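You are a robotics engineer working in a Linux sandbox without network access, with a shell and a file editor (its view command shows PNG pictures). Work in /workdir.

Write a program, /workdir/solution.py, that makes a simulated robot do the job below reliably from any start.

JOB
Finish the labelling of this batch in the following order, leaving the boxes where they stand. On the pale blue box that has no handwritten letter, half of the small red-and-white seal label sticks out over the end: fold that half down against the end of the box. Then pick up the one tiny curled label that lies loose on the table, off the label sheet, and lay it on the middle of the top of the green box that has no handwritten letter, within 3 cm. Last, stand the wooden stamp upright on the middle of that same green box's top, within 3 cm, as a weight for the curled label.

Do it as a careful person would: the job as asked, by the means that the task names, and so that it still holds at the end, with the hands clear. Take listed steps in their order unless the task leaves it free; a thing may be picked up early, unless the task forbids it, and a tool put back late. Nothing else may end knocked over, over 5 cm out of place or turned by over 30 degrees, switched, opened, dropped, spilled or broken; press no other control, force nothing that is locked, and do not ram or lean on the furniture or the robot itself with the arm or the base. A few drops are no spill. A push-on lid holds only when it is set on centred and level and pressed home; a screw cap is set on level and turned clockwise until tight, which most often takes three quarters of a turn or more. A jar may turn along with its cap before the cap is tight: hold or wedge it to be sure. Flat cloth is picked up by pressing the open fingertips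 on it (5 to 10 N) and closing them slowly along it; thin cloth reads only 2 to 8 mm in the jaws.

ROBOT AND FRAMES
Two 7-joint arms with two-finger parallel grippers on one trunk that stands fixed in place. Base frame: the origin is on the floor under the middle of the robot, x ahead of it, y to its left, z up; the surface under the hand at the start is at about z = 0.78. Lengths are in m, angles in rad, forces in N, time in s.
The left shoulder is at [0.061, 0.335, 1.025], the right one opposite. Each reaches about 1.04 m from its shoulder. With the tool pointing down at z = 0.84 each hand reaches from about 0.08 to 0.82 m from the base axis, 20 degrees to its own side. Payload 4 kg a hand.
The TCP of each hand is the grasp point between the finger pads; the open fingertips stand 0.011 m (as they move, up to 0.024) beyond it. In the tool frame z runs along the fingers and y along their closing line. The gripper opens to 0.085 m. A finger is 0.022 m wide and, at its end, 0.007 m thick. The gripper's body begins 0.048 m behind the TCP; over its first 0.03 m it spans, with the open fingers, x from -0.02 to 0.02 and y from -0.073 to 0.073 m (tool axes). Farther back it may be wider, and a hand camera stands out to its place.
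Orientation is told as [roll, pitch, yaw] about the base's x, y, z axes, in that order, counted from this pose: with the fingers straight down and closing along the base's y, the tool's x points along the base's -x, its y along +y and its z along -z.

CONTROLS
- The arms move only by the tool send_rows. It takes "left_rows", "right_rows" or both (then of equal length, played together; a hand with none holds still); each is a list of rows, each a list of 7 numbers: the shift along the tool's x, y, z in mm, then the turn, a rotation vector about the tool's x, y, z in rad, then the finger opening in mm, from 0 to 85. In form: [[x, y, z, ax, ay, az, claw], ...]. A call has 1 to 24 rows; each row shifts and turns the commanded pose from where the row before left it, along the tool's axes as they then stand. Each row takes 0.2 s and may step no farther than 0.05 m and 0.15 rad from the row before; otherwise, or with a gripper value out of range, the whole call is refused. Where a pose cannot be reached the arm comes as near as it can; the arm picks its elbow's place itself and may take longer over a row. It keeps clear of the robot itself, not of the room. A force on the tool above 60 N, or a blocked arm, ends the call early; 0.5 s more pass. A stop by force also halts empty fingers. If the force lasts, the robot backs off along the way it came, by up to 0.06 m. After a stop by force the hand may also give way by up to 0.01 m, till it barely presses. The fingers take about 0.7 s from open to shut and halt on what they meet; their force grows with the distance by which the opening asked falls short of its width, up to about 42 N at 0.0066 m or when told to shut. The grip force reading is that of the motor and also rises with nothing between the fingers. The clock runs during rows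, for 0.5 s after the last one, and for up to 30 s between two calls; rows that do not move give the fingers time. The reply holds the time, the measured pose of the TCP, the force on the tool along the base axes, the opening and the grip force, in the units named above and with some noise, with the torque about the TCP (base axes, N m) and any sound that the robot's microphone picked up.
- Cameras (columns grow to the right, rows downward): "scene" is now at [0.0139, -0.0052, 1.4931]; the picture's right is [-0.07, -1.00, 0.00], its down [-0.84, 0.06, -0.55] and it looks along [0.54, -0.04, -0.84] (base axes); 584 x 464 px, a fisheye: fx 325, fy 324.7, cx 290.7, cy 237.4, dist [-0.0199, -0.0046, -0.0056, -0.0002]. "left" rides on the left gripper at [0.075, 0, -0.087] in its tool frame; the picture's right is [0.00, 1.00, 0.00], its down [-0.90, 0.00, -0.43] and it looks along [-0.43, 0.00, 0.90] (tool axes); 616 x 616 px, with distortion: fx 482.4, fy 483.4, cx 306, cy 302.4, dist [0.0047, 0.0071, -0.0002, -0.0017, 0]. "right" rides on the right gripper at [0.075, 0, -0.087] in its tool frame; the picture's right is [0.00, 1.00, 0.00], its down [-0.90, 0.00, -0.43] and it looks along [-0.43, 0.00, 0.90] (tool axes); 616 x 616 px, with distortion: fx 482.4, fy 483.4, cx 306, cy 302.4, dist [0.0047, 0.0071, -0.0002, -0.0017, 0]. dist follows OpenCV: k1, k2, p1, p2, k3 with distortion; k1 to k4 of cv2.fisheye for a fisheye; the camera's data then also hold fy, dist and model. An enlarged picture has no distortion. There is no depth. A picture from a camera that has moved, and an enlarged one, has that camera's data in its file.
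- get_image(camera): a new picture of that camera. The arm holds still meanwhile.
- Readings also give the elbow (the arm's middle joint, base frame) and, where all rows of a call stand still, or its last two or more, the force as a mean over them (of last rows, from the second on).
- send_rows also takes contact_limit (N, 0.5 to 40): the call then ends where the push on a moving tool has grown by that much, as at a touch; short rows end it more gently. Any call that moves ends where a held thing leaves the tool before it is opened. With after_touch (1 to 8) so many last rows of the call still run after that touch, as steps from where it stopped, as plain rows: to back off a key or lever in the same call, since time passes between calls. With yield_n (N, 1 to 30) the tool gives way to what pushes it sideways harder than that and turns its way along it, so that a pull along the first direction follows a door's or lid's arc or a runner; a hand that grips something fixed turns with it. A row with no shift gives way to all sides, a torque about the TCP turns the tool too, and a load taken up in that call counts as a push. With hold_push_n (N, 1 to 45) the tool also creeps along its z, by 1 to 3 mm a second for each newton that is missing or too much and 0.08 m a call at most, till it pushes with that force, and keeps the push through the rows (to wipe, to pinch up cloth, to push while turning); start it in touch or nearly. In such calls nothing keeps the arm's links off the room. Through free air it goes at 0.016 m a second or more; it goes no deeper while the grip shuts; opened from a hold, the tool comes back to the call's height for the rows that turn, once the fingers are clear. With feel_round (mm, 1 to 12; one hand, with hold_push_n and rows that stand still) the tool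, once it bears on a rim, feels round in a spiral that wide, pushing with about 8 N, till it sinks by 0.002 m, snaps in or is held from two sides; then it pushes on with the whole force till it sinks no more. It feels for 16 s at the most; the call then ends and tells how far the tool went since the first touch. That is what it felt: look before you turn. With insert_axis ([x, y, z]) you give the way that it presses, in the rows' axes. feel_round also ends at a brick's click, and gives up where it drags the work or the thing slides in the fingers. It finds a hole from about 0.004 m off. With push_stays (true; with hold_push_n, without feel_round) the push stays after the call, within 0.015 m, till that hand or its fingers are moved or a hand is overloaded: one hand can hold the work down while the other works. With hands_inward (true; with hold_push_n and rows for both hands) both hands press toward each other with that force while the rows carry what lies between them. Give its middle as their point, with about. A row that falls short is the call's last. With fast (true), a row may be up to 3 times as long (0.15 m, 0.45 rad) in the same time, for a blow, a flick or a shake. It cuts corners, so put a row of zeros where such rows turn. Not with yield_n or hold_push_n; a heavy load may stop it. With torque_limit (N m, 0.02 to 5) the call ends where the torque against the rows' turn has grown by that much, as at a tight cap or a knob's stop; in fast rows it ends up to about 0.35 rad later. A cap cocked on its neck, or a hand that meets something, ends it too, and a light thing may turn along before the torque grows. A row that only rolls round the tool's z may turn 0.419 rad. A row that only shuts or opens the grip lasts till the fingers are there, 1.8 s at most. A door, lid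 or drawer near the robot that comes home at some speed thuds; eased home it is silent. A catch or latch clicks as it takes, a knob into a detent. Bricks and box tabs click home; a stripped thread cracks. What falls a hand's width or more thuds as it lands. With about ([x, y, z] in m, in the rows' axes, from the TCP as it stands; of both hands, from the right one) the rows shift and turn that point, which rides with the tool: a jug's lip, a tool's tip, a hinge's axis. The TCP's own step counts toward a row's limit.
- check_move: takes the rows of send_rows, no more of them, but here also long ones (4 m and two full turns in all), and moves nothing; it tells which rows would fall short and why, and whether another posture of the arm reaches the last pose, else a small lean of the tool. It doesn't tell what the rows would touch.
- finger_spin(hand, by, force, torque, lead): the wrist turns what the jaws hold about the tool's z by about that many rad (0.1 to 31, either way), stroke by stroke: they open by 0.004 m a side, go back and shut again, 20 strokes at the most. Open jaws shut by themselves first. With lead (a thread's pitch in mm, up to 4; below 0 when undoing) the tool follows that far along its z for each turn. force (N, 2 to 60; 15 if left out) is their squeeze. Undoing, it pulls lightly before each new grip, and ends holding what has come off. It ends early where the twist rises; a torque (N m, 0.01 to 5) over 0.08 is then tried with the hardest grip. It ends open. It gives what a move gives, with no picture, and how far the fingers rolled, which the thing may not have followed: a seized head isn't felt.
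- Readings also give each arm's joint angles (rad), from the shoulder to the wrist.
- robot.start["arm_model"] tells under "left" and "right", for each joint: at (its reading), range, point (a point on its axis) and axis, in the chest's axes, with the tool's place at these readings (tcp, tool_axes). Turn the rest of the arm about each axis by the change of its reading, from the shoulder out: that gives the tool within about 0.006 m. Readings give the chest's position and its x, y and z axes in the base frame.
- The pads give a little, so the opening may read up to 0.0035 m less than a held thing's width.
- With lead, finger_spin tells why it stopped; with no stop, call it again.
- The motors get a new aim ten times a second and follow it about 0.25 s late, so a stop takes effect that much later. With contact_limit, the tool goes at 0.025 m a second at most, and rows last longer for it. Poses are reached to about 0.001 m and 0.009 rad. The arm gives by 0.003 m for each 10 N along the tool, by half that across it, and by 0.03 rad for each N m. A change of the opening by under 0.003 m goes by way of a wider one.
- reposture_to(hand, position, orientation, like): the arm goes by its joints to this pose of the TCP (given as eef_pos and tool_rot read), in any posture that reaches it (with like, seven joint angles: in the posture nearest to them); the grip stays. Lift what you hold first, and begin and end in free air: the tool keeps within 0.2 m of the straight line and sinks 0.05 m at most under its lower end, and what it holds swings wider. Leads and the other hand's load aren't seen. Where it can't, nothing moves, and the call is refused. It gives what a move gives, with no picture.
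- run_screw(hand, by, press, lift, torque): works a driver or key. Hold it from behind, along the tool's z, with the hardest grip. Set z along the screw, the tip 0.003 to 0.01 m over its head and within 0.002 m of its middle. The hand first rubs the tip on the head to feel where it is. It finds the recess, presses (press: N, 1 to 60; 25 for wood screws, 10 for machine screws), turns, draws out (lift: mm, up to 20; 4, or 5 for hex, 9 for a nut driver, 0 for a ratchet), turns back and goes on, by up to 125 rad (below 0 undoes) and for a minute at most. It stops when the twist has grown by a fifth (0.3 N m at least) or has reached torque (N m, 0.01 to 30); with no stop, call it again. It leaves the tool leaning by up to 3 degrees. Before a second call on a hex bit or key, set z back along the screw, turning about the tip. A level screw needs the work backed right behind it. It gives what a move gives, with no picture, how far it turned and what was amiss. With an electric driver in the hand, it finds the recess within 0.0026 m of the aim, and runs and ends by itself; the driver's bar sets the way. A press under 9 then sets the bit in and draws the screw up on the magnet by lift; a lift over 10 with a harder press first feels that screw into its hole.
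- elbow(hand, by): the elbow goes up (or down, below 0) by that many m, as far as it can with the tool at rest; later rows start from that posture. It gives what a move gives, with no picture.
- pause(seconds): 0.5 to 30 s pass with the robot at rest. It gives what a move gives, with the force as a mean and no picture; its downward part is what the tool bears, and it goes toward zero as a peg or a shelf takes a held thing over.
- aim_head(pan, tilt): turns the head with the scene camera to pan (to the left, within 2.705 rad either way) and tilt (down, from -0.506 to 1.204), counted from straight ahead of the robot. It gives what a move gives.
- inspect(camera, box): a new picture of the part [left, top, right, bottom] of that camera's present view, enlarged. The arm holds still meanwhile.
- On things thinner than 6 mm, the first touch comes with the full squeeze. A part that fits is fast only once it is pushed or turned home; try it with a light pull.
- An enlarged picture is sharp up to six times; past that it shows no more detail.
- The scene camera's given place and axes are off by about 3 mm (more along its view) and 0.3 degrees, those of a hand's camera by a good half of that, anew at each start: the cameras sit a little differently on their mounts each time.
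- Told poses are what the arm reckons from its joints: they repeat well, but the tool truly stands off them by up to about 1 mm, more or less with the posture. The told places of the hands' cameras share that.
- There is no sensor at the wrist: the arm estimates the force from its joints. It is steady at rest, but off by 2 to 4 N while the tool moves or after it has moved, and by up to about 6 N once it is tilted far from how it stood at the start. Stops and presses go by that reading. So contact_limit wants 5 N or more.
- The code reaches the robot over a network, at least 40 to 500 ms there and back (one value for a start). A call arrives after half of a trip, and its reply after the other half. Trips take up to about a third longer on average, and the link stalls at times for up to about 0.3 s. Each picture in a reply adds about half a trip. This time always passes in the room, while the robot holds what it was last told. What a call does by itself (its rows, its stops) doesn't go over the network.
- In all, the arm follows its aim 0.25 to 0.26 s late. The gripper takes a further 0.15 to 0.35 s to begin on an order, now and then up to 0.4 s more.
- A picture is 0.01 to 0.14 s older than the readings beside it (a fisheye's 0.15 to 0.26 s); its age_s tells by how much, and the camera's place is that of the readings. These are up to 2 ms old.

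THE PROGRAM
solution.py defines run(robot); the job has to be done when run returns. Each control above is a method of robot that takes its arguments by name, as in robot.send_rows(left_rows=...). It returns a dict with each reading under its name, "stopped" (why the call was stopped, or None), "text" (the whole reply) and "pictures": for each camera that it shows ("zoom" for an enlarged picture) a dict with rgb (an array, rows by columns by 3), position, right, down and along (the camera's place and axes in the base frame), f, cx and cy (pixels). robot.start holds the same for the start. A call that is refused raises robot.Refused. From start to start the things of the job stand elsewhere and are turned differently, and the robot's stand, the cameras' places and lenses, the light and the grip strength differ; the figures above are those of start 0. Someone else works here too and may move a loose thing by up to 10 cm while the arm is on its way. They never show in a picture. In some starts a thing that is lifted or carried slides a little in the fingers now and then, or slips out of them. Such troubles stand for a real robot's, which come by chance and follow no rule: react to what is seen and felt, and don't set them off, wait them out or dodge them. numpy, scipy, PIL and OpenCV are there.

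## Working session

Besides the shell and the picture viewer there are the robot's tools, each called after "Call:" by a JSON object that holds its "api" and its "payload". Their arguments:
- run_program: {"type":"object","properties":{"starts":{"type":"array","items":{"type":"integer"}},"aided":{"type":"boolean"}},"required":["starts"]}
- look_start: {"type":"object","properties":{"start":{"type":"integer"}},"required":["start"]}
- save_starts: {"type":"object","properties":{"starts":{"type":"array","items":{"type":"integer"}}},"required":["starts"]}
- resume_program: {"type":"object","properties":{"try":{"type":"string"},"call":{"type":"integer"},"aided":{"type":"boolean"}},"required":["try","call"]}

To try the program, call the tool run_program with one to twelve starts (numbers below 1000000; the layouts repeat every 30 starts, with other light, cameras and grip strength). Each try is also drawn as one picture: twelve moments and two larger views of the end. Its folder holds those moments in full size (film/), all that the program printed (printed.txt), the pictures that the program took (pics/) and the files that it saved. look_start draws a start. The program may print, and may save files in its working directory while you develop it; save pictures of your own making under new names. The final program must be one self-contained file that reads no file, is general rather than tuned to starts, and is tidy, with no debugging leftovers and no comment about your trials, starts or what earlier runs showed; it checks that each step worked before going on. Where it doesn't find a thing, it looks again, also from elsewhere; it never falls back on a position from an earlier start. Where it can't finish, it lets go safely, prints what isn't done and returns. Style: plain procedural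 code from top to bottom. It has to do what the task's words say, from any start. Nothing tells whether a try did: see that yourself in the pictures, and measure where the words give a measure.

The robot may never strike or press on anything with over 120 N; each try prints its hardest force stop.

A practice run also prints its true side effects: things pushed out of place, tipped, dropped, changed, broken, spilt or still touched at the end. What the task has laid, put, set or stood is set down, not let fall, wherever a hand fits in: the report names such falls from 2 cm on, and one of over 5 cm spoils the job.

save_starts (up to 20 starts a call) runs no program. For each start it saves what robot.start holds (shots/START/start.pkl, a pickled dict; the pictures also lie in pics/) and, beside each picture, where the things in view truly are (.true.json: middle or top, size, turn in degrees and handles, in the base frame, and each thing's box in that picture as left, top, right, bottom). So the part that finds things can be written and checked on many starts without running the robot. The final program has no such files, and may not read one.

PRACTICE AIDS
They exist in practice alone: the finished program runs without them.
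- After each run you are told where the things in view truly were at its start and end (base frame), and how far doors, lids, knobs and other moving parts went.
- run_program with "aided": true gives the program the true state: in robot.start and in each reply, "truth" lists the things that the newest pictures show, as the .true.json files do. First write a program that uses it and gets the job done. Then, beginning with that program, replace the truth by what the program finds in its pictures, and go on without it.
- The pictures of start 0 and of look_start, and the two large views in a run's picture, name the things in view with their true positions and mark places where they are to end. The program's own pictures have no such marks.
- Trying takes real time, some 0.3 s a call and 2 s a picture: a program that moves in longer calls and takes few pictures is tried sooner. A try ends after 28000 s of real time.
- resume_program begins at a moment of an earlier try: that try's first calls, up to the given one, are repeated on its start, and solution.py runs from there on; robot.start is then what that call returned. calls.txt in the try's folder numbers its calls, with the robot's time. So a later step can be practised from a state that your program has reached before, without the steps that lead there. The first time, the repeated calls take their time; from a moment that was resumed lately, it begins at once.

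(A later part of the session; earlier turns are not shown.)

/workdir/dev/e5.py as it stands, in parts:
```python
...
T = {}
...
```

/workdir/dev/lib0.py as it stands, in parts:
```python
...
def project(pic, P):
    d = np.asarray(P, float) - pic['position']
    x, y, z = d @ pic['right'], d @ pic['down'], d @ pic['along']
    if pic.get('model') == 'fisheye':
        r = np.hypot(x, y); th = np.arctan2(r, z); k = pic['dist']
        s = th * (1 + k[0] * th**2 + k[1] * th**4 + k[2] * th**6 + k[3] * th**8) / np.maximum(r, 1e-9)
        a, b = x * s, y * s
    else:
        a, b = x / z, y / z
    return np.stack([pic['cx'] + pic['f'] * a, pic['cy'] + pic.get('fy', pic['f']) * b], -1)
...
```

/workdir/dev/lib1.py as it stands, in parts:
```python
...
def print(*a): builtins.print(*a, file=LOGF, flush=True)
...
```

View /workdir/v/a.png

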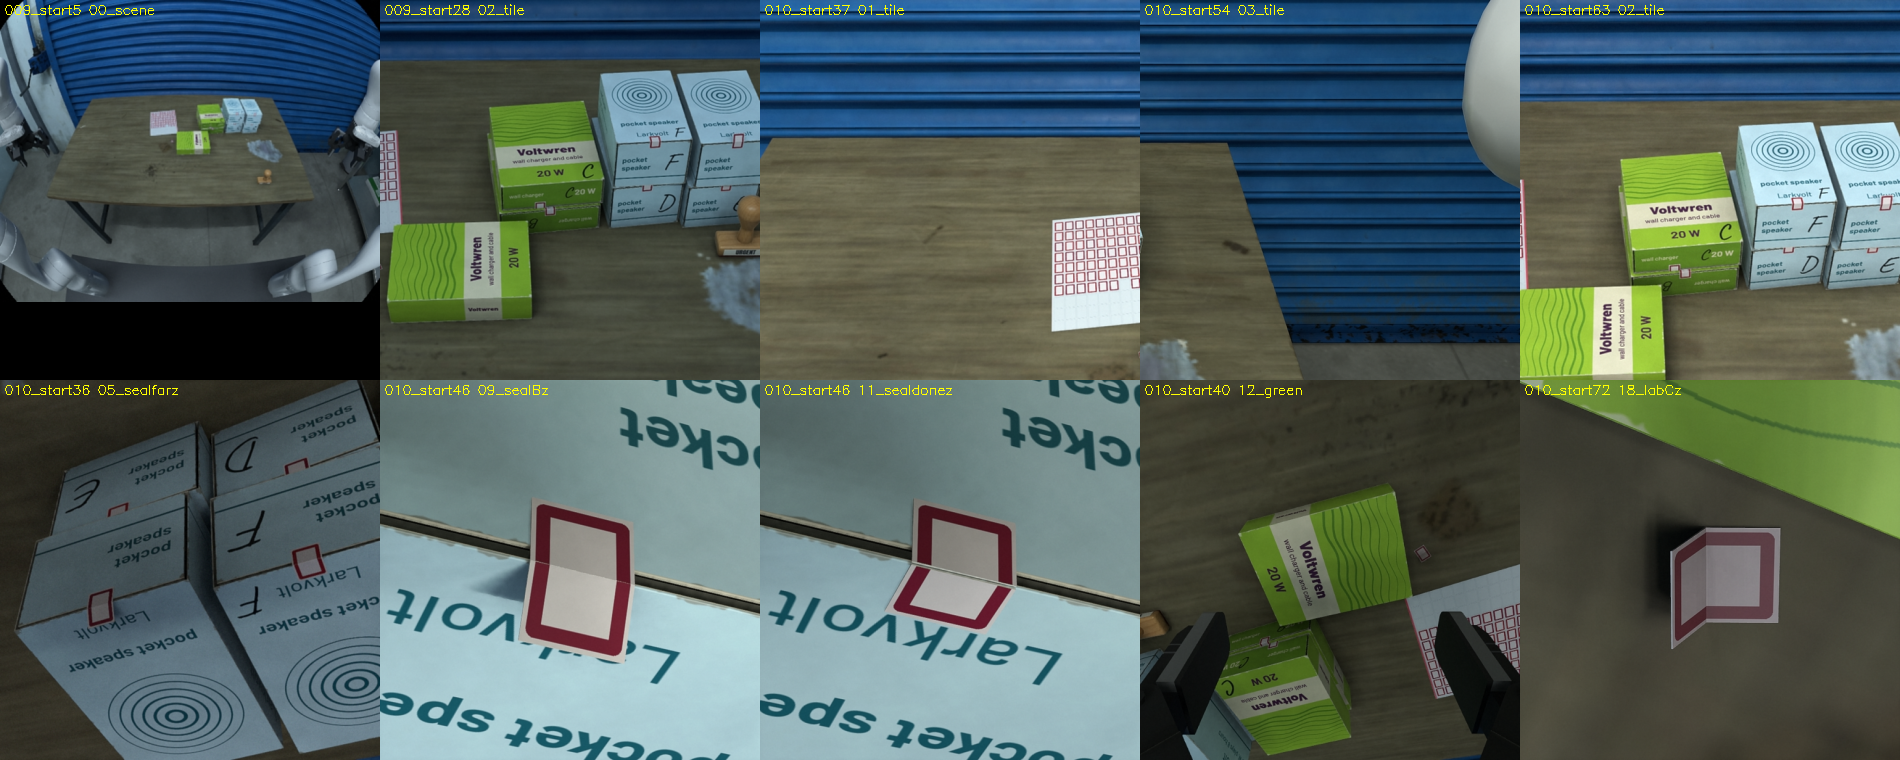

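```bash
cd /workdir; cat > dev/data.py <<'E'
import json,glob,cv2,numpy as np
def load(d,tag):
    f=sorted(glob.glob(f'{d}/[0-9][0-9]_{tag}.json'))
    out=[]
    for x in f:
        j=json.load(open(x)); p={k:(np.array(v) if isinstance(v,list) else v) for k,v in j['cam'].items()}
        p['rgb']=cv2.imread(x[:-5]+'.png')[...,::-1].copy(); p['truth']={t['name']:t for t in j['truth']}
        out.append(p)
    return out
DIRS=sorted(glob.glob('runs/009_*')+glob.glob('runs/010_*'))
E
cat > /tmp/c.py <<'E'
import sys; sys.path.insert(0,'dev')
from data import *; from lib0 import project
def col(p,P,r=1):
    u,v=np.round(project(p,P)).astype(int)
    c=np.median(p['rgb'][max(v-r,0):v+r+1,max(u-r,0):u+r+1].reshape(-1,3),0)+4
    return c
def f(c): return '%3d %5.2f %5.2f|'%(c[1],np.log(c[0]/c[1]),np.log(c[2]/c[1]))
def redest(p,P,r):
    u,v=np.round(project(p,P)).astype(int)
    w=cv2.GaussianBlur(p['rgb'].astype(np.float32),(0,0),.8)[max(v-r,0):v+r+1,max(u-r,0):u+r+1].reshape(-1,3)+4
    k=np.log(w[:,0]/w[:,1])+.3*np.log(w[:,2]/w[:,1]); return w[np.argsort(k)[-len(k)//12]]
print('G, log R/G, log B/G')
print('scene: table | green | blue | stamp | stain | paint || hand: table | green | looseRed(far) | looseRed(zoom) | sealRed | blueface | stamp')
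for d in DIRS:
    p=load(d,'scene')[0]; T=p['truth']; g=np.array(T['face of the half-sealed charger box']['top']); st=np.array(T['rubber stamp']['centre']); lab=np.array(T['curled stray label']['centre'])
    s=d[-3:]+' '+f(col(p,g+[-.15,.25,-.036],8))+f(col(p,g+[0,.04,0],3))+f(col(p,g+[.11,-.27,.087]))+f(col(p,st+[0,0,.022]))+f(col(p,lab+[-.045,.035,0]))+f(col(p,g+[-.04,-.35,-.036],3))
    h=load(d,'green')[0]; a=load(d,'labAz')[0]; z=load(d,'sealAz')[0]; n=load(d,'stampnear')[0]; seal=g+[.09,-.301,.087]
    s+='| '+f(col(h,g+[-.12,.0,-.036],20))+f(col(h,g+[0,.04,0],8))+f(redest(h,lab,10))+f(redest(a,lab,90))+f(redest(z,seal,110))+f(col(z,seal+[0,-.012,-.008],8))+f(col(n,st+[0,0,.022],10))
    print(s)
E
python3 /tmp/c.py
```

```text
G, log R/G, log B/G
scene: table | green | blue | stamp | stain | paint || hand: table | green | looseRed(far) | looseRed(zoom) | sealRed | blueface | stamp
rt2 111  0.00 -0.23|224 -0.30 -1.15|258 -0.15  0.00|154  0.21 -0.40| 91  0.08 -0.31|164 -0.12  0.05||  82 -0.01 -0.22|175 -0.30 -1.09| 58  0.25 -0.01| 44  0.58  0.14| 26  1.04  0.40|142 -0.22  0.04|108  0.20 -0.38|
t28  75 -0.05 -0.19|154 -0.36 -1.15|169 -0.25  0.10|111  0.15 -0.32| 62  0.03 -0.26| 99 -0.16  0.12||  74 -0.03 -0.19|151 -0.35 -1.09| 66  0.20  0.04| 41  0.57  0.18| 17  1.05  0.35| 93 -0.24  0.03|112  0.19 -0.36|
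rt5  90 -0.03 -0.16|174 -0.35 -1.08|199 -0.24  0.10|133  0.17 -0.32| 64  0.03 -0.23|104 -0.16  0.17||  90  0.01 -0.18|153 -0.33 -1.02| 67  0.24  0.09| 51  0.59  0.17| 27  1.01  0.43|126 -0.25  0.12|112  0.14 -0.29|
108  82 -0.04 -0.14|169 -0.34 -1.09|194 -0.24  0.14|125  0.20 -0.33| 68  0.03 -0.21|117 -0.19  0.14||  88 -0.02 -0.17|143 -0.36 -1.03| 58  0.21  0.03| 36  0.57  0.19| 16  1.06  0.46|101 -0.27  0.09| 62  0.14 -0.28|
t36  72 -0.06 -0.18|138 -0.38 -1.12|157 -0.26  0.14|101  0.18 -0.37| 51  0.02 -0.27| 85 -0.19  0.13||  88 -0.03 -0.16|144 -0.37 -1.00| 70  0.14  0.08| 45  0.55  0.20| 14  1.22  0.41| 80 -0.16  0.06| 55  0.24 -0.34|
t37 103  0.03 -0.25|207 -0.28 -1.19|245 -0.18  0.05|177  0.20 -0.34| 80  0.12 -0.32|118 -0.08  0.08||  94  0.06 -0.25|155 -0.26 -1.11| 73  0.25  0.02| 48  0.63  0.10| 27  1.09  0.36|154 -0.19  0.04| 98  0.21 -0.35|
t40  76  0.01 -0.25|158 -0.33 -1.19|166 -0.25  0.06|122  0.23 -0.40| 60  0.08 -0.31| 97 -0.09  0.08||  58  0.00 -0.25|109 -0.33 -1.16| 43  0.29  0.01| 29  0.63  0.12| 17  1.04  0.38| 86 -0.25  0.03| 98  0.17 -0.34|
t46  88  0.01 -0.21|184 -0.29 -1.14|194 -0.24  0.08|137  0.23 -0.39| 67  0.09 -0.29|113 -0.08  0.12|| 103  0.06 -0.24|168 -0.26 -1.10| 81  0.25 -0.00| 47  0.63  0.11| 29  1.06  0.29|132 -0.17 -0.01| 91  0.23 -0.45|
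t50  94  0.02 -0.21|186 -0.29 -1.15|215 -0.19  0.09|124  0.25 -0.44| 66  0.10 -0.30|122 -0.09  0.09||  94  0.04 -0.24|162 -0.28 -1.12| 63  0.27 -0.00| 46  0.61  0.12| 31  0.86  0.18|138 -0.15  0.02|112  0.23 -0.35|
t54  94  0.02 -0.27|175 -0.30 -1.19|213 -0.19  0.05|140  0.22 -0.42| 56  0.09 -0.36|110 -0.10  0.06||  92  0.02 -0.22|151 -0.32 -1.11| 63  0.26  0.03| 40  0.60  0.15| 25  0.82  0.21|105 -0.20  0.01|102  0.22 -0.35|
t63 101  0.04 -0.25|216 -0.26 -1.16|251 -0.17  0.03|176  0.23 -0.35| 82  0.13 -0.28|133 -0.07  0.08|| 129  0.24 -0.42|164 -0.27 -1.11| 57  0.32 -0.01| 39  0.63  0.09| 22  1.12  0.29|114 -0.18  0.01| 95  0.23 -0.33|
t72  93  0.01 -0.19|193 -0.29 -1.09|205 -0.24  0.11|152  0.21 -0.34| 80  0.08 -0.24|120 -0.09  0.15||  90  0.03 -0.20|144 -0.30 -1.06| 56  0.33  0.08| 42  0.62  0.17| 20  1.10  0.40|109 -0.21  0.07| 72  0.19 -0.34|
```

```bash
cd /workdir; cat > dev/p_head.py <<'E'
"""Fold the loose seal, lay the curled label on the unmarked green box, and weight it with the stamp.

Things are found by colour and measured by fitting their outlines to the pictures. Heights that
matter are felt by touch. Each step is checked in a new picture and repeated if it did not work.
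Lengths are in m and angles in rad, but finger openings ("claw") are in mm.
"""
import cv2
import numpy as np
from scipy.optimize import minimize
from scipy.spatial.transform import Rotation

UP = np.array([0.0, 0.0, 1.0])
TABLE = 0.78

# The robot.
SIDE = {"left": 1, "right": -1}
SHOULDER = {"left": np.array([0.061, 0.335, 1.025]), "right": np.array([0.061, -0.335, 1.025])}
POINTING_DOWN = np.diag([-1.0, 1.0, -1.0])
CAMERA_PLACE = np.array([0.075, 0.0, -0.087])    # in the tool frame
CAMERA_ALONG = np.array([-0.43, 0.0, 0.903])
WRIST = 0.31                                     # from the TCP back to the wrist
REACH = 0.71                                     # shoulder to wrist, with the elbow still bent
TIP = 0.024                                      # nearly shut fingertips beyond the TCP
FINGER_WIDTH, FINGER_THICKNESS = 0.022, 0.007
SAFE_HEIGHT = 1.0

# The things.
GREEN_BOX = np.array([0.151, 0.117, 0.0355])
GREEN_BAND = (0.006, 0.045)                      # the cream band, along the box from its middle
BLUE_BOX = np.array([0.133, 0.083, 0.061])
LABEL_HALF = 0.009
FRAME_OUTER, FRAME_INNER = (0.0083, 0.00545), (0.0066, 0.0038)    # red frame: length, half width
STAMP_BASE = np.array([0.062, 0.032, 0.018])
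KNOB_HEIGHT, KNOB_RADIUS, NECK_RADIUS = 0.0615, 0.0162, 0.008


class Trouble(Exception):
    """A step did not go as planned."""


E
cat > dev/p_see.py <<'E'
# ---------------------------------------------------------------- geometry of pictures

def ahead(heading):
    return np.array([np.cos(heading), np.sin(heading), 0.0])


def across(heading):
    return np.array([-np.sin(heading), np.cos(heading), 0.0])


def fisheye_radius(angle, k):
    return angle * (1 + k[0] * angle ** 2 + k[1] * angle ** 4 + k[2] * angle ** 6 + k[3] * angle ** 8)


def project(pic, points):
    """Pixels of points in the base frame. The slight distortion of the hand cameras is left out."""
    offset = np.asarray(points) - pic["position"]
    x, y, z = offset @ pic["right"], offset @ pic["down"], offset @ pic["along"]
    if pic.get("model") == "fisheye":
        radius = np.maximum(np.hypot(x, y), 1e-9)
        scale = fisheye_radius(np.arctan2(radius, z), pic["dist"]) / radius
    else:
        scale = 1 / np.maximum(z, 0.01)
    return np.stack([pic["cx"] + pic["f"] * x * scale, pic["cy"] + pic.get("fy", pic["f"]) * y * scale], -1)


def ray(pic, pixel):
    x, y, z = (pixel[0] - pic["cx"]) / pic["f"], (pixel[1] - pic["cy"]) / pic.get("fy", pic["f"]), 1.0
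    if pic.get("model") == "fisheye":
        angles = np.linspace(0, 1.3, 200)
        radius = max(np.hypot(x, y), 1e-6)
        z = radius / np.tan(np.interp(radius, fisheye_radius(angles, pic["dist"]), angles))
    direction = x * pic["right"] + y * pic["down"] + z * pic["along"]
    return direction / np.linalg.norm(direction)


def on_level(pic, pixel, z):
    """The point at height z that a pixel shows."""
    direction = ray(pic, pixel)
    return pic["position"] + direction * (z - pic["position"][2]) / min(direction[2], -1e-3)


def pixels_per_metre(pic, point):
    return pic["f"] / np.linalg.norm(point - pic["position"])


def on_work_area(point):
    return 0.2 < point[0] < 1.05 and abs(point[1]) < 0.65


def flatten(pic, origin, axis_u, axis_v, span_u, span_v):
    """A flat face of a thing, seen squarely at 2 px a mm, with each pixel's place on the face."""
    u, v = np.meshgrid(np.arange(*span_u, 0.0005), np.arange(*span_v, 0.0005))
    pixels = project(pic, origin + u[..., None] * axis_u + v[..., None] * axis_v).astype(np.float32)
    return cv2.remap(pic["rgb"], pixels, None, cv2.INTER_LINEAR, borderMode=cv2.BORDER_REPLICATE), u, v


# ---------------------------------------------------------------- colours

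def colours(pic):
    """Masks of the colours that matter. Ratios of channels make them blind to light and shade."""
    rgb = cv2.GaussianBlur(pic["rgb"].astype(np.float32), (0, 0), 0.8) + 4
    red, blue = np.log(rgb[..., 0] / rgb[..., 1]), np.log(rgb[..., 2] / rgb[..., 1])
    lit = rgb.max(axis=2) > 22
    return {
        "red": lit & (red > 0.3) & (blue > -0.12) & (red - blue > 0.15),
        "pink": lit & (red > 0.14) & (red + blue > 0.12) & (red - blue > 0.05),
        "green": lit & (red < -0.1) & (blue < -0.6),
        "pale": lit & (red < -0.06) & (red > -0.5) & (blue > -0.1) & (blue < 0.35),
        "wood": lit & (red > 0.17) & (blue < -0.25) & (red - blue > 0.5),
        "table": (np.abs(red) < 0.2) & (blue < -0.08) & (blue > -0.5),
    }


def blobs(mask, gap, least):
    """The patches of a mask, with gaps of that many pixels bridged: (mask, middle, size) each."""
    bridged = cv2.morphologyEx(mask.astype(np.uint8), cv2.MORPH_CLOSE, np.ones((gap, gap), np.uint8))
    count, names, stats, middles = cv2.connectedComponentsWithStats(bridged)
    return [((names == i) & mask, middles[i], max(stats[i, 2:4]))
            for i in np.argsort(-stats[:, 4]) if i > 0 and stats[i, 4] >= least]


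def red_marks(pic, shade):
    """Red patches that lie wholly in the picture, with the shares of the colours round them."""
    masks = colours(pic)
    height, width = masks[shade].shape
    rows, columns = np.mgrid[:height, :width]
    marks = []
    for mask, middle, size in blobs(masks[shade], 5, 25):
        if mask[[0, -1]].any() or mask[:, [0, -1]].any():
            continue
        distance = np.hypot(columns - middle[0], rows - middle[1])
        ring = (distance > 0.85 * size) & (distance < 1.4 * size)
        if ring.any():
            mark = {name: masks[name][ring].mean() for name in ("pale", "green", "table", "pink")}
            marks.append(dict(mark, mask=mask, pixel=middle, size=size))
    return marks


def ink_area(face, channel, darker_than, where):
    """The area of strokes that are much darker than the card round them, on a flattened face."""
    shade = cv2.GaussianBlur(face[..., channel].astype(np.float32), (0, 0), 1.0)
    card = cv2.morphologyEx(shade, cv2.MORPH_CLOSE, np.ones((21, 21), np.uint8))
    return np.count_nonzero((shade < darker_than * card) & where) * 0.0005 ** 2


# ---------------------------------------------------------------- outlines and their fit

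def block(middle, heading, span_ahead, span_across, span_up):
    return np.array([middle + a * ahead(heading) + b * across(heading) + c * UP
                     for a in span_ahead for b in span_across for c in span_up])


def label_outline(fold, heading, slopes):
    """The red frame of a label whose halves leave the fold at these slopes, as six strips."""
    (length, width), (inner_length, inner_width) = FRAME_OUTER, FRAME_INNER
    strips = [((0, length), (inner_width, width)), ((0, length), (-width, -inner_width)),
              ((inner_length, length), (-width, width))]
    side = across(heading)
    ways = [np.cos(slope) * ahead(heading) + np.sin(slope) * UP for slope in slopes]
    return [np.array([fold + a * way + b * side for a in span_way for b in span_side])
            for way in ways for span_way, span_side in strips]


def seal_outline(values):
    """A seal with one half on a box's end: x, y, z of the fold, heading into the box, free half's slope."""
    return label_outline(values[:3], values[3], (-np.pi / 2, values[4]))


def curled_outline(values):
    """A label with one half lying flat: x, y, z of the fold, heading to the raised half, its slope."""
    return label_outline(values[:3], values[3], (np.pi, values[4]))


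def green_outline(values):
    """The green parts of a pile of boxes on the table: x, y, z of its top's middle, heading."""
    half_length, half_width = GREEN_BOX[:2] / 2
    return [block(values[:3], values[3], span, (-half_width, half_width), (TABLE - values[2], 0))
            for span in ((-half_length, GREEN_BAND[0]), (GREEN_BAND[1], half_length))]


def stamp_outline(values):
    """An upright stamp: x, y, z of its sole's middle, heading of its long side."""
    foot = values[:3]
    half_length, half_width = STAMP_BASE[:2] / 2
    around = np.linspace(0, 2 * np.pi, 16, endpoint=False)
    circle = np.stack([np.cos(around), np.sin(around), 0 * around], axis=1)
    neck = [foot + NECK_RADIUS * circle + z * UP for z in (STAMP_BASE[2], KNOB_HEIGHT)]
    knob = [foot + KNOB_RADIUS * np.cos(a) * circle + (KNOB_HEIGHT + KNOB_RADIUS * np.sin(a)) * UP
            for a in np.linspace(-1.4, 1.4, 9)]
    base = block(foot, values[3], (-half_length, half_length), (-half_width, half_width), (0.004, STAMP_BASE[2]))
    return [base, np.vstack(neck), np.vstack(knob)]


def draw(pic, parts, shape):
    drawn = np.zeros(shape, np.uint8)
    for part in parts:
        corners = np.clip(project(pic, part) * 16, -1e5, 1e5).astype(np.int32)
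        cv2.fillConvexPoly(drawn, cv2.convexHull(corners), 1, shift=4)
    return drawn


def cut_out(pic, mask, margin=25):
    """A view for fitting: the part of a picture round a mask, and that part of the mask."""
    left, top, width, height = cv2.boundingRect(mask.astype(np.uint8))
    left, top, right, bottom = max(left - margin, 0), max(top - margin, 0), left + width + margin, top + height + margin
    return dict(pic, cx=pic["cx"] - left, cy=pic["cy"] - top), mask[top:bottom, left:right].astype(np.uint8)


def match(parts, views):
    """How well an outline covers the masks of all views, from 0 to 1."""
    scores = []
    for pic, mask in views:
        drawn = draw(pic, parts, mask.shape)
        scores.append(2 * cv2.countNonZero(drawn & mask) / (cv2.countNonZero(drawn) + cv2.countNonZero(mask) + 1))
    return np.mean(scores)


def fit(outline, views, guesses, steps, keep=3):
    """The values with which an outline matches the views best, and that match.

    The best few guesses are refined. Each row of steps is a way in which the values may change.
    """
    steps = np.array(steps, float)
    if steps.ndim == 1:
        steps = np.diag(steps)[steps != 0]
    corners = np.vstack([np.zeros(len(steps)), np.eye(len(steps))])
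    results = []
    for values in sorted(np.array(guesses, float), key=lambda guess: -match(outline(guess), views))[:keep]:
        for size in (1.0, -0.5, 0.25):
            result = minimize(lambda u: -match(outline(values + u @ steps), views), corners[0], method="Nelder-Mead",
                              options={"initial_simplex": size * corners, "xatol": 0.03, "fatol": 1e-3, "maxfev": 250})
            values = values + result.x @ steps
        results.append((values, -result.fun))
    return max(results, key=lambda item: item[1])


E
cat > /tmp/s.py <<'E'
import sys; sys.path.insert(0,'dev')
from data import *
exec(open('dev/p_head.py').read()+open('dev/p_see.py').read())
rows=[]
for d,tag in [(DIRS[2],'scene'),(DIRS[1],'stampscenez'),(DIRS[4],'stampfar'),(DIRS[5],'stampnear'),(DIRS[6],'stampdone'),(DIRS[4],'green'),(DIRS[10],'green'),(DIRS[4],'labBz'),(DIRS[4],'sealfarz'),(DIRS[5],'laidAz')]+[(DIRS[4],'tile'),(DIRS[6],'tile')]:
    p=load(d,tag); p=p[1] if tag=='tile' and d==DIRS[6] else p[0]
    m=colours(p); o=(p['rgb']*.35).astype(np.uint8)
    for k,c in [('table',(70,70,70)),('pale',(0,140,255)),('green',(0,255,0)),('wood',(255,170,0)),('pink',(255,120,255)),('red',(255,0,0))]: o[m[k]]=c
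    T=p['truth']
    if 'stamp' in tag:
        t=T['rubber stamp']; v=np.array([*t['centre'][:2],t['centre'][2]-.039,np.radians(t['yaw'])])
        c,_=cv2.findContours(draw(p,stamp_outline(v),o.shape[:2]),cv2.RETR_LIST,1); cv2.drawContours(o,c,-1,(255,255,255),1)
    if tag=='green':
        t=T['face of the half-sealed charger box']; v=np.array([*t['top'],np.radians(t['yaw']-90)])
        c,_=cv2.findContours(draw(p,green_outline(v),o.shape[:2]),cv2.RETR_LIST,1); cv2.drawContours(o,c,-1,(255,255,255),1)
    rows.append(cv2.resize(o[...,::-1],(400,400),interpolation=cv2.INTER_AREA))
cv2.imwrite('v/a.png',np.vstack([np.hstack(rows[i:i+4]) for i in (0,4,8)]))
E
python3 /tmp/s.py
```

```text
(no output)
```

View /workdir/v/a.png

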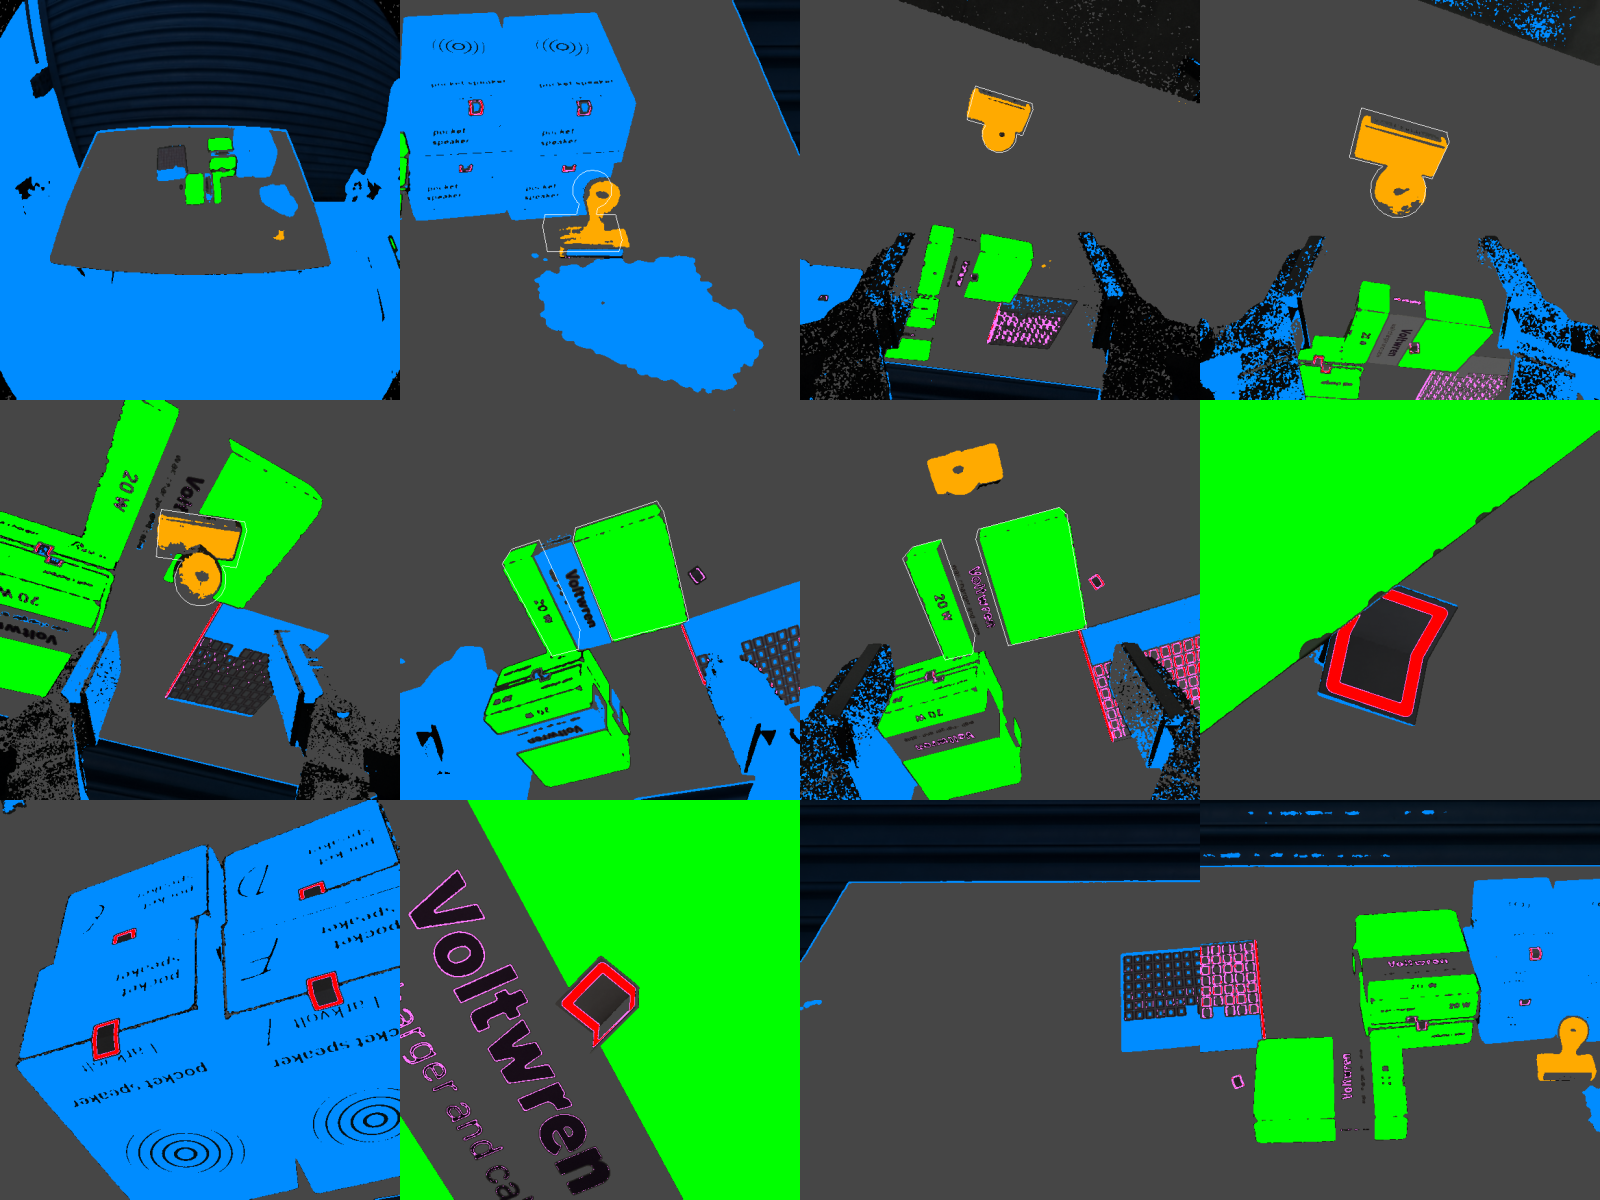

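```bash
cd /workdir && ls dev runs | head -100 && cat dev/p_head.py dev/p_see.py
```

```text
dev:
data.py
e1.py
e2.py
e3.py
e4.py
e5.py
lib0.py
lib1.py
mont.py
p_head.py
p_see.py

runs:
002_start1
004_start1
005_start1
006_start1
007_start1
008_start1
009_start2
009_start28
009_start5
010_start108
010_start36
010_start37
010_start40
010_start46
010_start50
010_start54
010_start63
010_start72
"""Fold the loose seal, lay the curled label on the unmarked green box, and weight it with the stamp.

Things are found by colour and measured by fitting their outlines to the pictures. Heights that
matter are felt by touch. Each step is checked in a new picture and repeated if it did not work.
Lengths are in m and angles in rad, but finger openings ("claw") are in mm.
"""
import cv2
import numpy as np
from scipy.optimize import minimize
from scipy.spatial.transform import Rotation

UP = np.array([0.0, 0.0, 1.0])
TABLE = 0.78

# The robot.
SIDE = {"left": 1, "right": -1}
SHOULDER = {"left": np.array([0.061, 0.335, 1.025]), "right": np.array([0.061, -0.335, 1.025])}
POINTING_DOWN = np.diag([-1.0, 1.0, -1.0])
CAMERA_PLACE = np.array([0.075, 0.0, -0.087])    # in the tool frame
CAMERA_ALONG = np.array([-0.43, 0.0, 0.903])
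WRIST = 0.31                                     # from the TCP back to the wrist
REACH = 0.71                                     # shoulder to wrist, with the elbow still bent
TIP = 0.024                                      # nearly shut fingertips beyond the TCP
FINGER_WIDTH, FINGER_THICKNESS = 0.022, 0.007
SAFE_HEIGHT = 1.0

# The things.
GREEN_BOX = np.array([0.151, 0.117, 0.0355])
GREEN_BAND = (0.006, 0.045)                      # the cream band, along the box from its middle
BLUE_BOX = np.array([0.133, 0.083, 0.061])
LABEL_HALF = 0.009
FRAME_OUTER, FRAME_INNER = (0.0083, 0.00545), (0.0066, 0.0038)    # red frame: length, half width
STAMP_BASE = np.array([0.062, 0.032, 0.018])
KNOB_HEIGHT, KNOB_RADIUS, NECK_RADIUS = 0.0615, 0.0162, 0.008


class Trouble(Exception):
    """A step did not go as planned."""


# ---------------------------------------------------------------- geometry of pictures

def ahead(heading):
    return np.array([np.cos(heading), np.sin(heading), 0.0])


def across(heading):
    return np.array([-np.sin(heading), np.cos(heading), 0.0])


def fisheye_radius(angle, k):
    return angle * (1 + k[0] * angle ** 2 + k[1] * angle ** 4 + k[2] * angle ** 6 + k[3] * angle ** 8)


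def project(pic, points):
    """Pixels of points in the base frame. The slight distortion of the hand cameras is left out."""
    offset = np.asarray(points) - pic["position"]
    x, y, z = offset @ pic["right"], offset @ pic["down"], offset @ pic["along"]
    if pic.get("model") == "fisheye":
        radius = np.maximum(np.hypot(x, y), 1e-9)
        scale = fisheye_radius(np.arctan2(radius, z), pic["dist"]) / radius
    else:
        scale = 1 / np.maximum(z, 0.01)
    return np.stack([pic["cx"] + pic["f"] * x * scale, pic["cy"] + pic.get("fy", pic["f"]) * y * scale], -1)


def ray(pic, pixel):
    x, y, z = (pixel[0] - pic["cx"]) / pic["f"], (pixel[1] - pic["cy"]) / pic.get("fy", pic["f"]), 1.0
    if pic.get("model") == "fisheye":
        angles = np.linspace(0, 1.3, 200)
        radius = max(np.hypot(x, y), 1e-6)
        z = radius / np.tan(np.interp(radius, fisheye_radius(angles, pic["dist"]), angles))
    direction = x * pic["right"] + y * pic["down"] + z * pic["along"]
    return direction / np.linalg.norm(direction)


def on_level(pic, pixel, z):
    """The point at height z that a pixel shows."""
    direction = ray(pic, pixel)
    return pic["position"] + direction * (z - pic["position"][2]) / min(direction[2], -1e-3)


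def pixels_per_metre(pic, point):
    return pic["f"] / np.linalg.norm(point - pic["position"])


def on_work_area(point):
    return 0.2 < point[0] < 1.05 and abs(point[1]) < 0.65


def flatten(pic, origin, axis_u, axis_v, span_u, span_v):
    """A flat face of a thing, seen squarely at 2 px a mm, with each pixel's place on the face."""
    u, v = np.meshgrid(np.arange(*span_u, 0.0005), np.arange(*span_v, 0.0005))
    pixels = project(pic, origin + u[..., None] * axis_u + v[..., None] * axis_v).astype(np.float32)
    return cv2.remap(pic["rgb"], pixels, None, cv2.INTER_LINEAR, borderMode=cv2.BORDER_REPLICATE), u, v


# ---------------------------------------------------------------- colours

def colours(pic):
    """Masks of the colours that matter. Ratios of channels make them blind to light and shade."""
    rgb = cv2.GaussianBlur(pic["rgb"].astype(np.float32), (0, 0), 0.8) + 4
    red, blue = np.log(rgb[..., 0] / rgb[..., 1]), np.log(rgb[..., 2] / rgb[..., 1])
    lit = rgb.max(axis=2) > 22
    return {
        "red": lit & (red > 0.3) & (blue > -0.12) & (red - blue > 0.15),
        "pink": lit & (red > 0.14) & (red + blue > 0.12) & (red - blue > 0.05),
        "green": lit & (red < -0.1) & (blue < -0.6),
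        "pale": lit & (red < -0.06) & (red > -0.5) & (blue > -0.1) & (blue < 0.35),
        "wood": lit & (red > 0.17) & (blue < -0.25) & (red - blue > 0.5),
        "table": (np.abs(red) < 0.2) & (blue < -0.08) & (blue > -0.5),
    }


def blobs(mask, gap, least):
    """The patches of a mask, with gaps of that many pixels bridged: (mask, middle, size) each."""
    bridged = cv2.morphologyEx(mask.astype(np.uint8), cv2.MORPH_CLOSE, np.ones((gap, gap), np.uint8))
    count, names, stats, middles = cv2.connectedComponentsWithStats(bridged)
    return [((names == i) & mask, middles[i], max(stats[i, 2:4]))
            for i in np.argsort(-stats[:, 4]) if i > 0 and stats[i, 4] >= least]


def red_marks(pic, shade):
    """Red patches that lie wholly in the picture, with the shares of the colours round them."""
    masks = colours(pic)
    height, width = masks[shade].shape
    rows, columns = np.mgrid[:height, :width]
    marks = []
    for mask, middle, size in blobs(masks[shade], 5, 25):
        if mask[[0, -1]].any() or mask[:, [0, -1]].any():
            continue
        distance = np.hypot(columns - middle[0], rows - middle[1])
        ring = (distance > 0.85 * size) & (distance < 1.4 * size)
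        if ring.any():
            mark = {name: masks[name][ring].mean() for name in ("pale", "green", "table", "pink")}
            marks.append(dict(mark, mask=mask, pixel=middle, size=size))
    return marks


def ink_area(face, channel, darker_than, where):
    """The area of strokes that are much darker than the card round them, on a flattened face."""
    shade = cv2.GaussianBlur(face[..., channel].astype(np.float32), (0, 0), 1.0)
    card = cv2.morphologyEx(shade, cv2.MORPH_CLOSE, np.ones((21, 21), np.uint8))
    return np.count_nonzero((shade < darker_than * card) & where) * 0.0005 ** 2


# ---------------------------------------------------------------- outlines and their fit

def block(middle, heading, span_ahead, span_across, span_up):
    return np.array([middle + a * ahead(heading) + b * across(heading) + c * UP
                     for a in span_ahead for b in span_across for c in span_up])


def label_outline(fold, heading, slopes):
    """The red frame of a label whose halves leave the fold at these slopes, as six strips."""
    (length, width), (inner_length, inner_width) = FRAME_OUTER, FRAME_INNER
    strips = [((0, length), (inner_width, width)), ((0, length), (-width, -inner_width)),
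              ((inner_length, length), (-width, width))]
    side = across(heading)
    ways = [np.cos(slope) * ahead(heading) + np.sin(slope) * UP for slope in slopes]
    return [np.array([fold + a * way + b * side for a in span_way for b in span_side])
            for way in ways for span_way, span_side in strips]


def seal_outline(values):
    """A seal with one half on a box's end: x, y, z of the fold, heading into the box, free half's slope."""
    return label_outline(values[:3], values[3], (-np.pi / 2, values[4]))


def curled_outline(values):
    """A label with one half lying flat: x, y, z of the fold, heading to the raised half, its slope."""
    return label_outline(values[:3], values[3], (np.pi, values[4]))


def green_outline(values):
    """The green parts of a pile of boxes on the table: x, y, z of its top's middle, heading."""
    half_length, half_width = GREEN_BOX[:2] / 2
    return [block(values[:3], values[3], span, (-half_width, half_width), (TABLE - values[2], 0))
            for span in ((-half_length, GREEN_BAND[0]), (GREEN_BAND[1], half_length))]


def stamp_outline(values):
    """An upright stamp: x, y, z of its sole's middle, heading of its long side."""
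    foot = values[:3]
    half_length, half_width = STAMP_BASE[:2] / 2
    around = np.linspace(0, 2 * np.pi, 16, endpoint=False)
    circle = np.stack([np.cos(around), np.sin(around), 0 * around], axis=1)
    neck = [foot + NECK_RADIUS * circle + z * UP for z in (STAMP_BASE[2], KNOB_HEIGHT)]
    knob = [foot + KNOB_RADIUS * np.cos(a) * circle + (KNOB_HEIGHT + KNOB_RADIUS * np.sin(a)) * UP
            for a in np.linspace(-1.4, 1.4, 9)]
    base = block(foot, values[3], (-half_length, half_length), (-half_width, half_width), (0.004, STAMP_BASE[2]))
    return [base, np.vstack(neck), np.vstack(knob)]


def draw(pic, parts, shape):
    drawn = np.zeros(shape, np.uint8)
    for part in parts:
        corners = np.clip(project(pic, part) * 16, -1e5, 1e5).astype(np.int32)
        cv2.fillConvexPoly(drawn, cv2.convexHull(corners), 1, shift=4)
    return drawn


def cut_out(pic, mask, margin=25):
    """A view for fitting: the part of a picture round a mask, and that part of the mask."""
    left, top, width, height = cv2.boundingRect(mask.astype(np.uint8))
    left, top, right, bottom = max(left - margin, 0), max(top - margin, 0), left + width + margin, top + height + margin
    return dict(pic, cx=pic["cx"] - left, cy=pic["cy"] - top), mask[top:bottom, left:right].astype(np.uint8)


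def match(parts, views):
    """How well an outline covers the masks of all views, from 0 to 1."""
    scores = []
    for pic, mask in views:
        drawn = draw(pic, parts, mask.shape)
        scores.append(2 * cv2.countNonZero(drawn & mask) / (cv2.countNonZero(drawn) + cv2.countNonZero(mask) + 1))
    return np.mean(scores)


def fit(outline, views, guesses, steps, keep=3):
    """The values with which an outline matches the views best, and that match.

    The best few guesses are refined. Each row of steps is a way in which the values may change.
    """
    steps = np.array(steps, float)
    if steps.ndim == 1:
        steps = np.diag(steps)[steps != 0]
    corners = np.vstack([np.zeros(len(steps)), np.eye(len(steps))])
    results = []
    for values in sorted(np.array(guesses, float), key=lambda guess: -match(outline(guess), views))[:keep]:
        for size in (1.0, -0.5, 0.25):
            result = minimize(lambda u: -match(outline(values + u @ steps), views), corners[0], method="Nelder-Mead",
                              options={"initial_simplex": size * corners, "xatol": 0.03, "fatol": 1e-3, "maxfev": 250})
            values = values + result.x @ steps
        results.append((values, -result.fun))
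    return max(results, key=lambda item: item[1])
```

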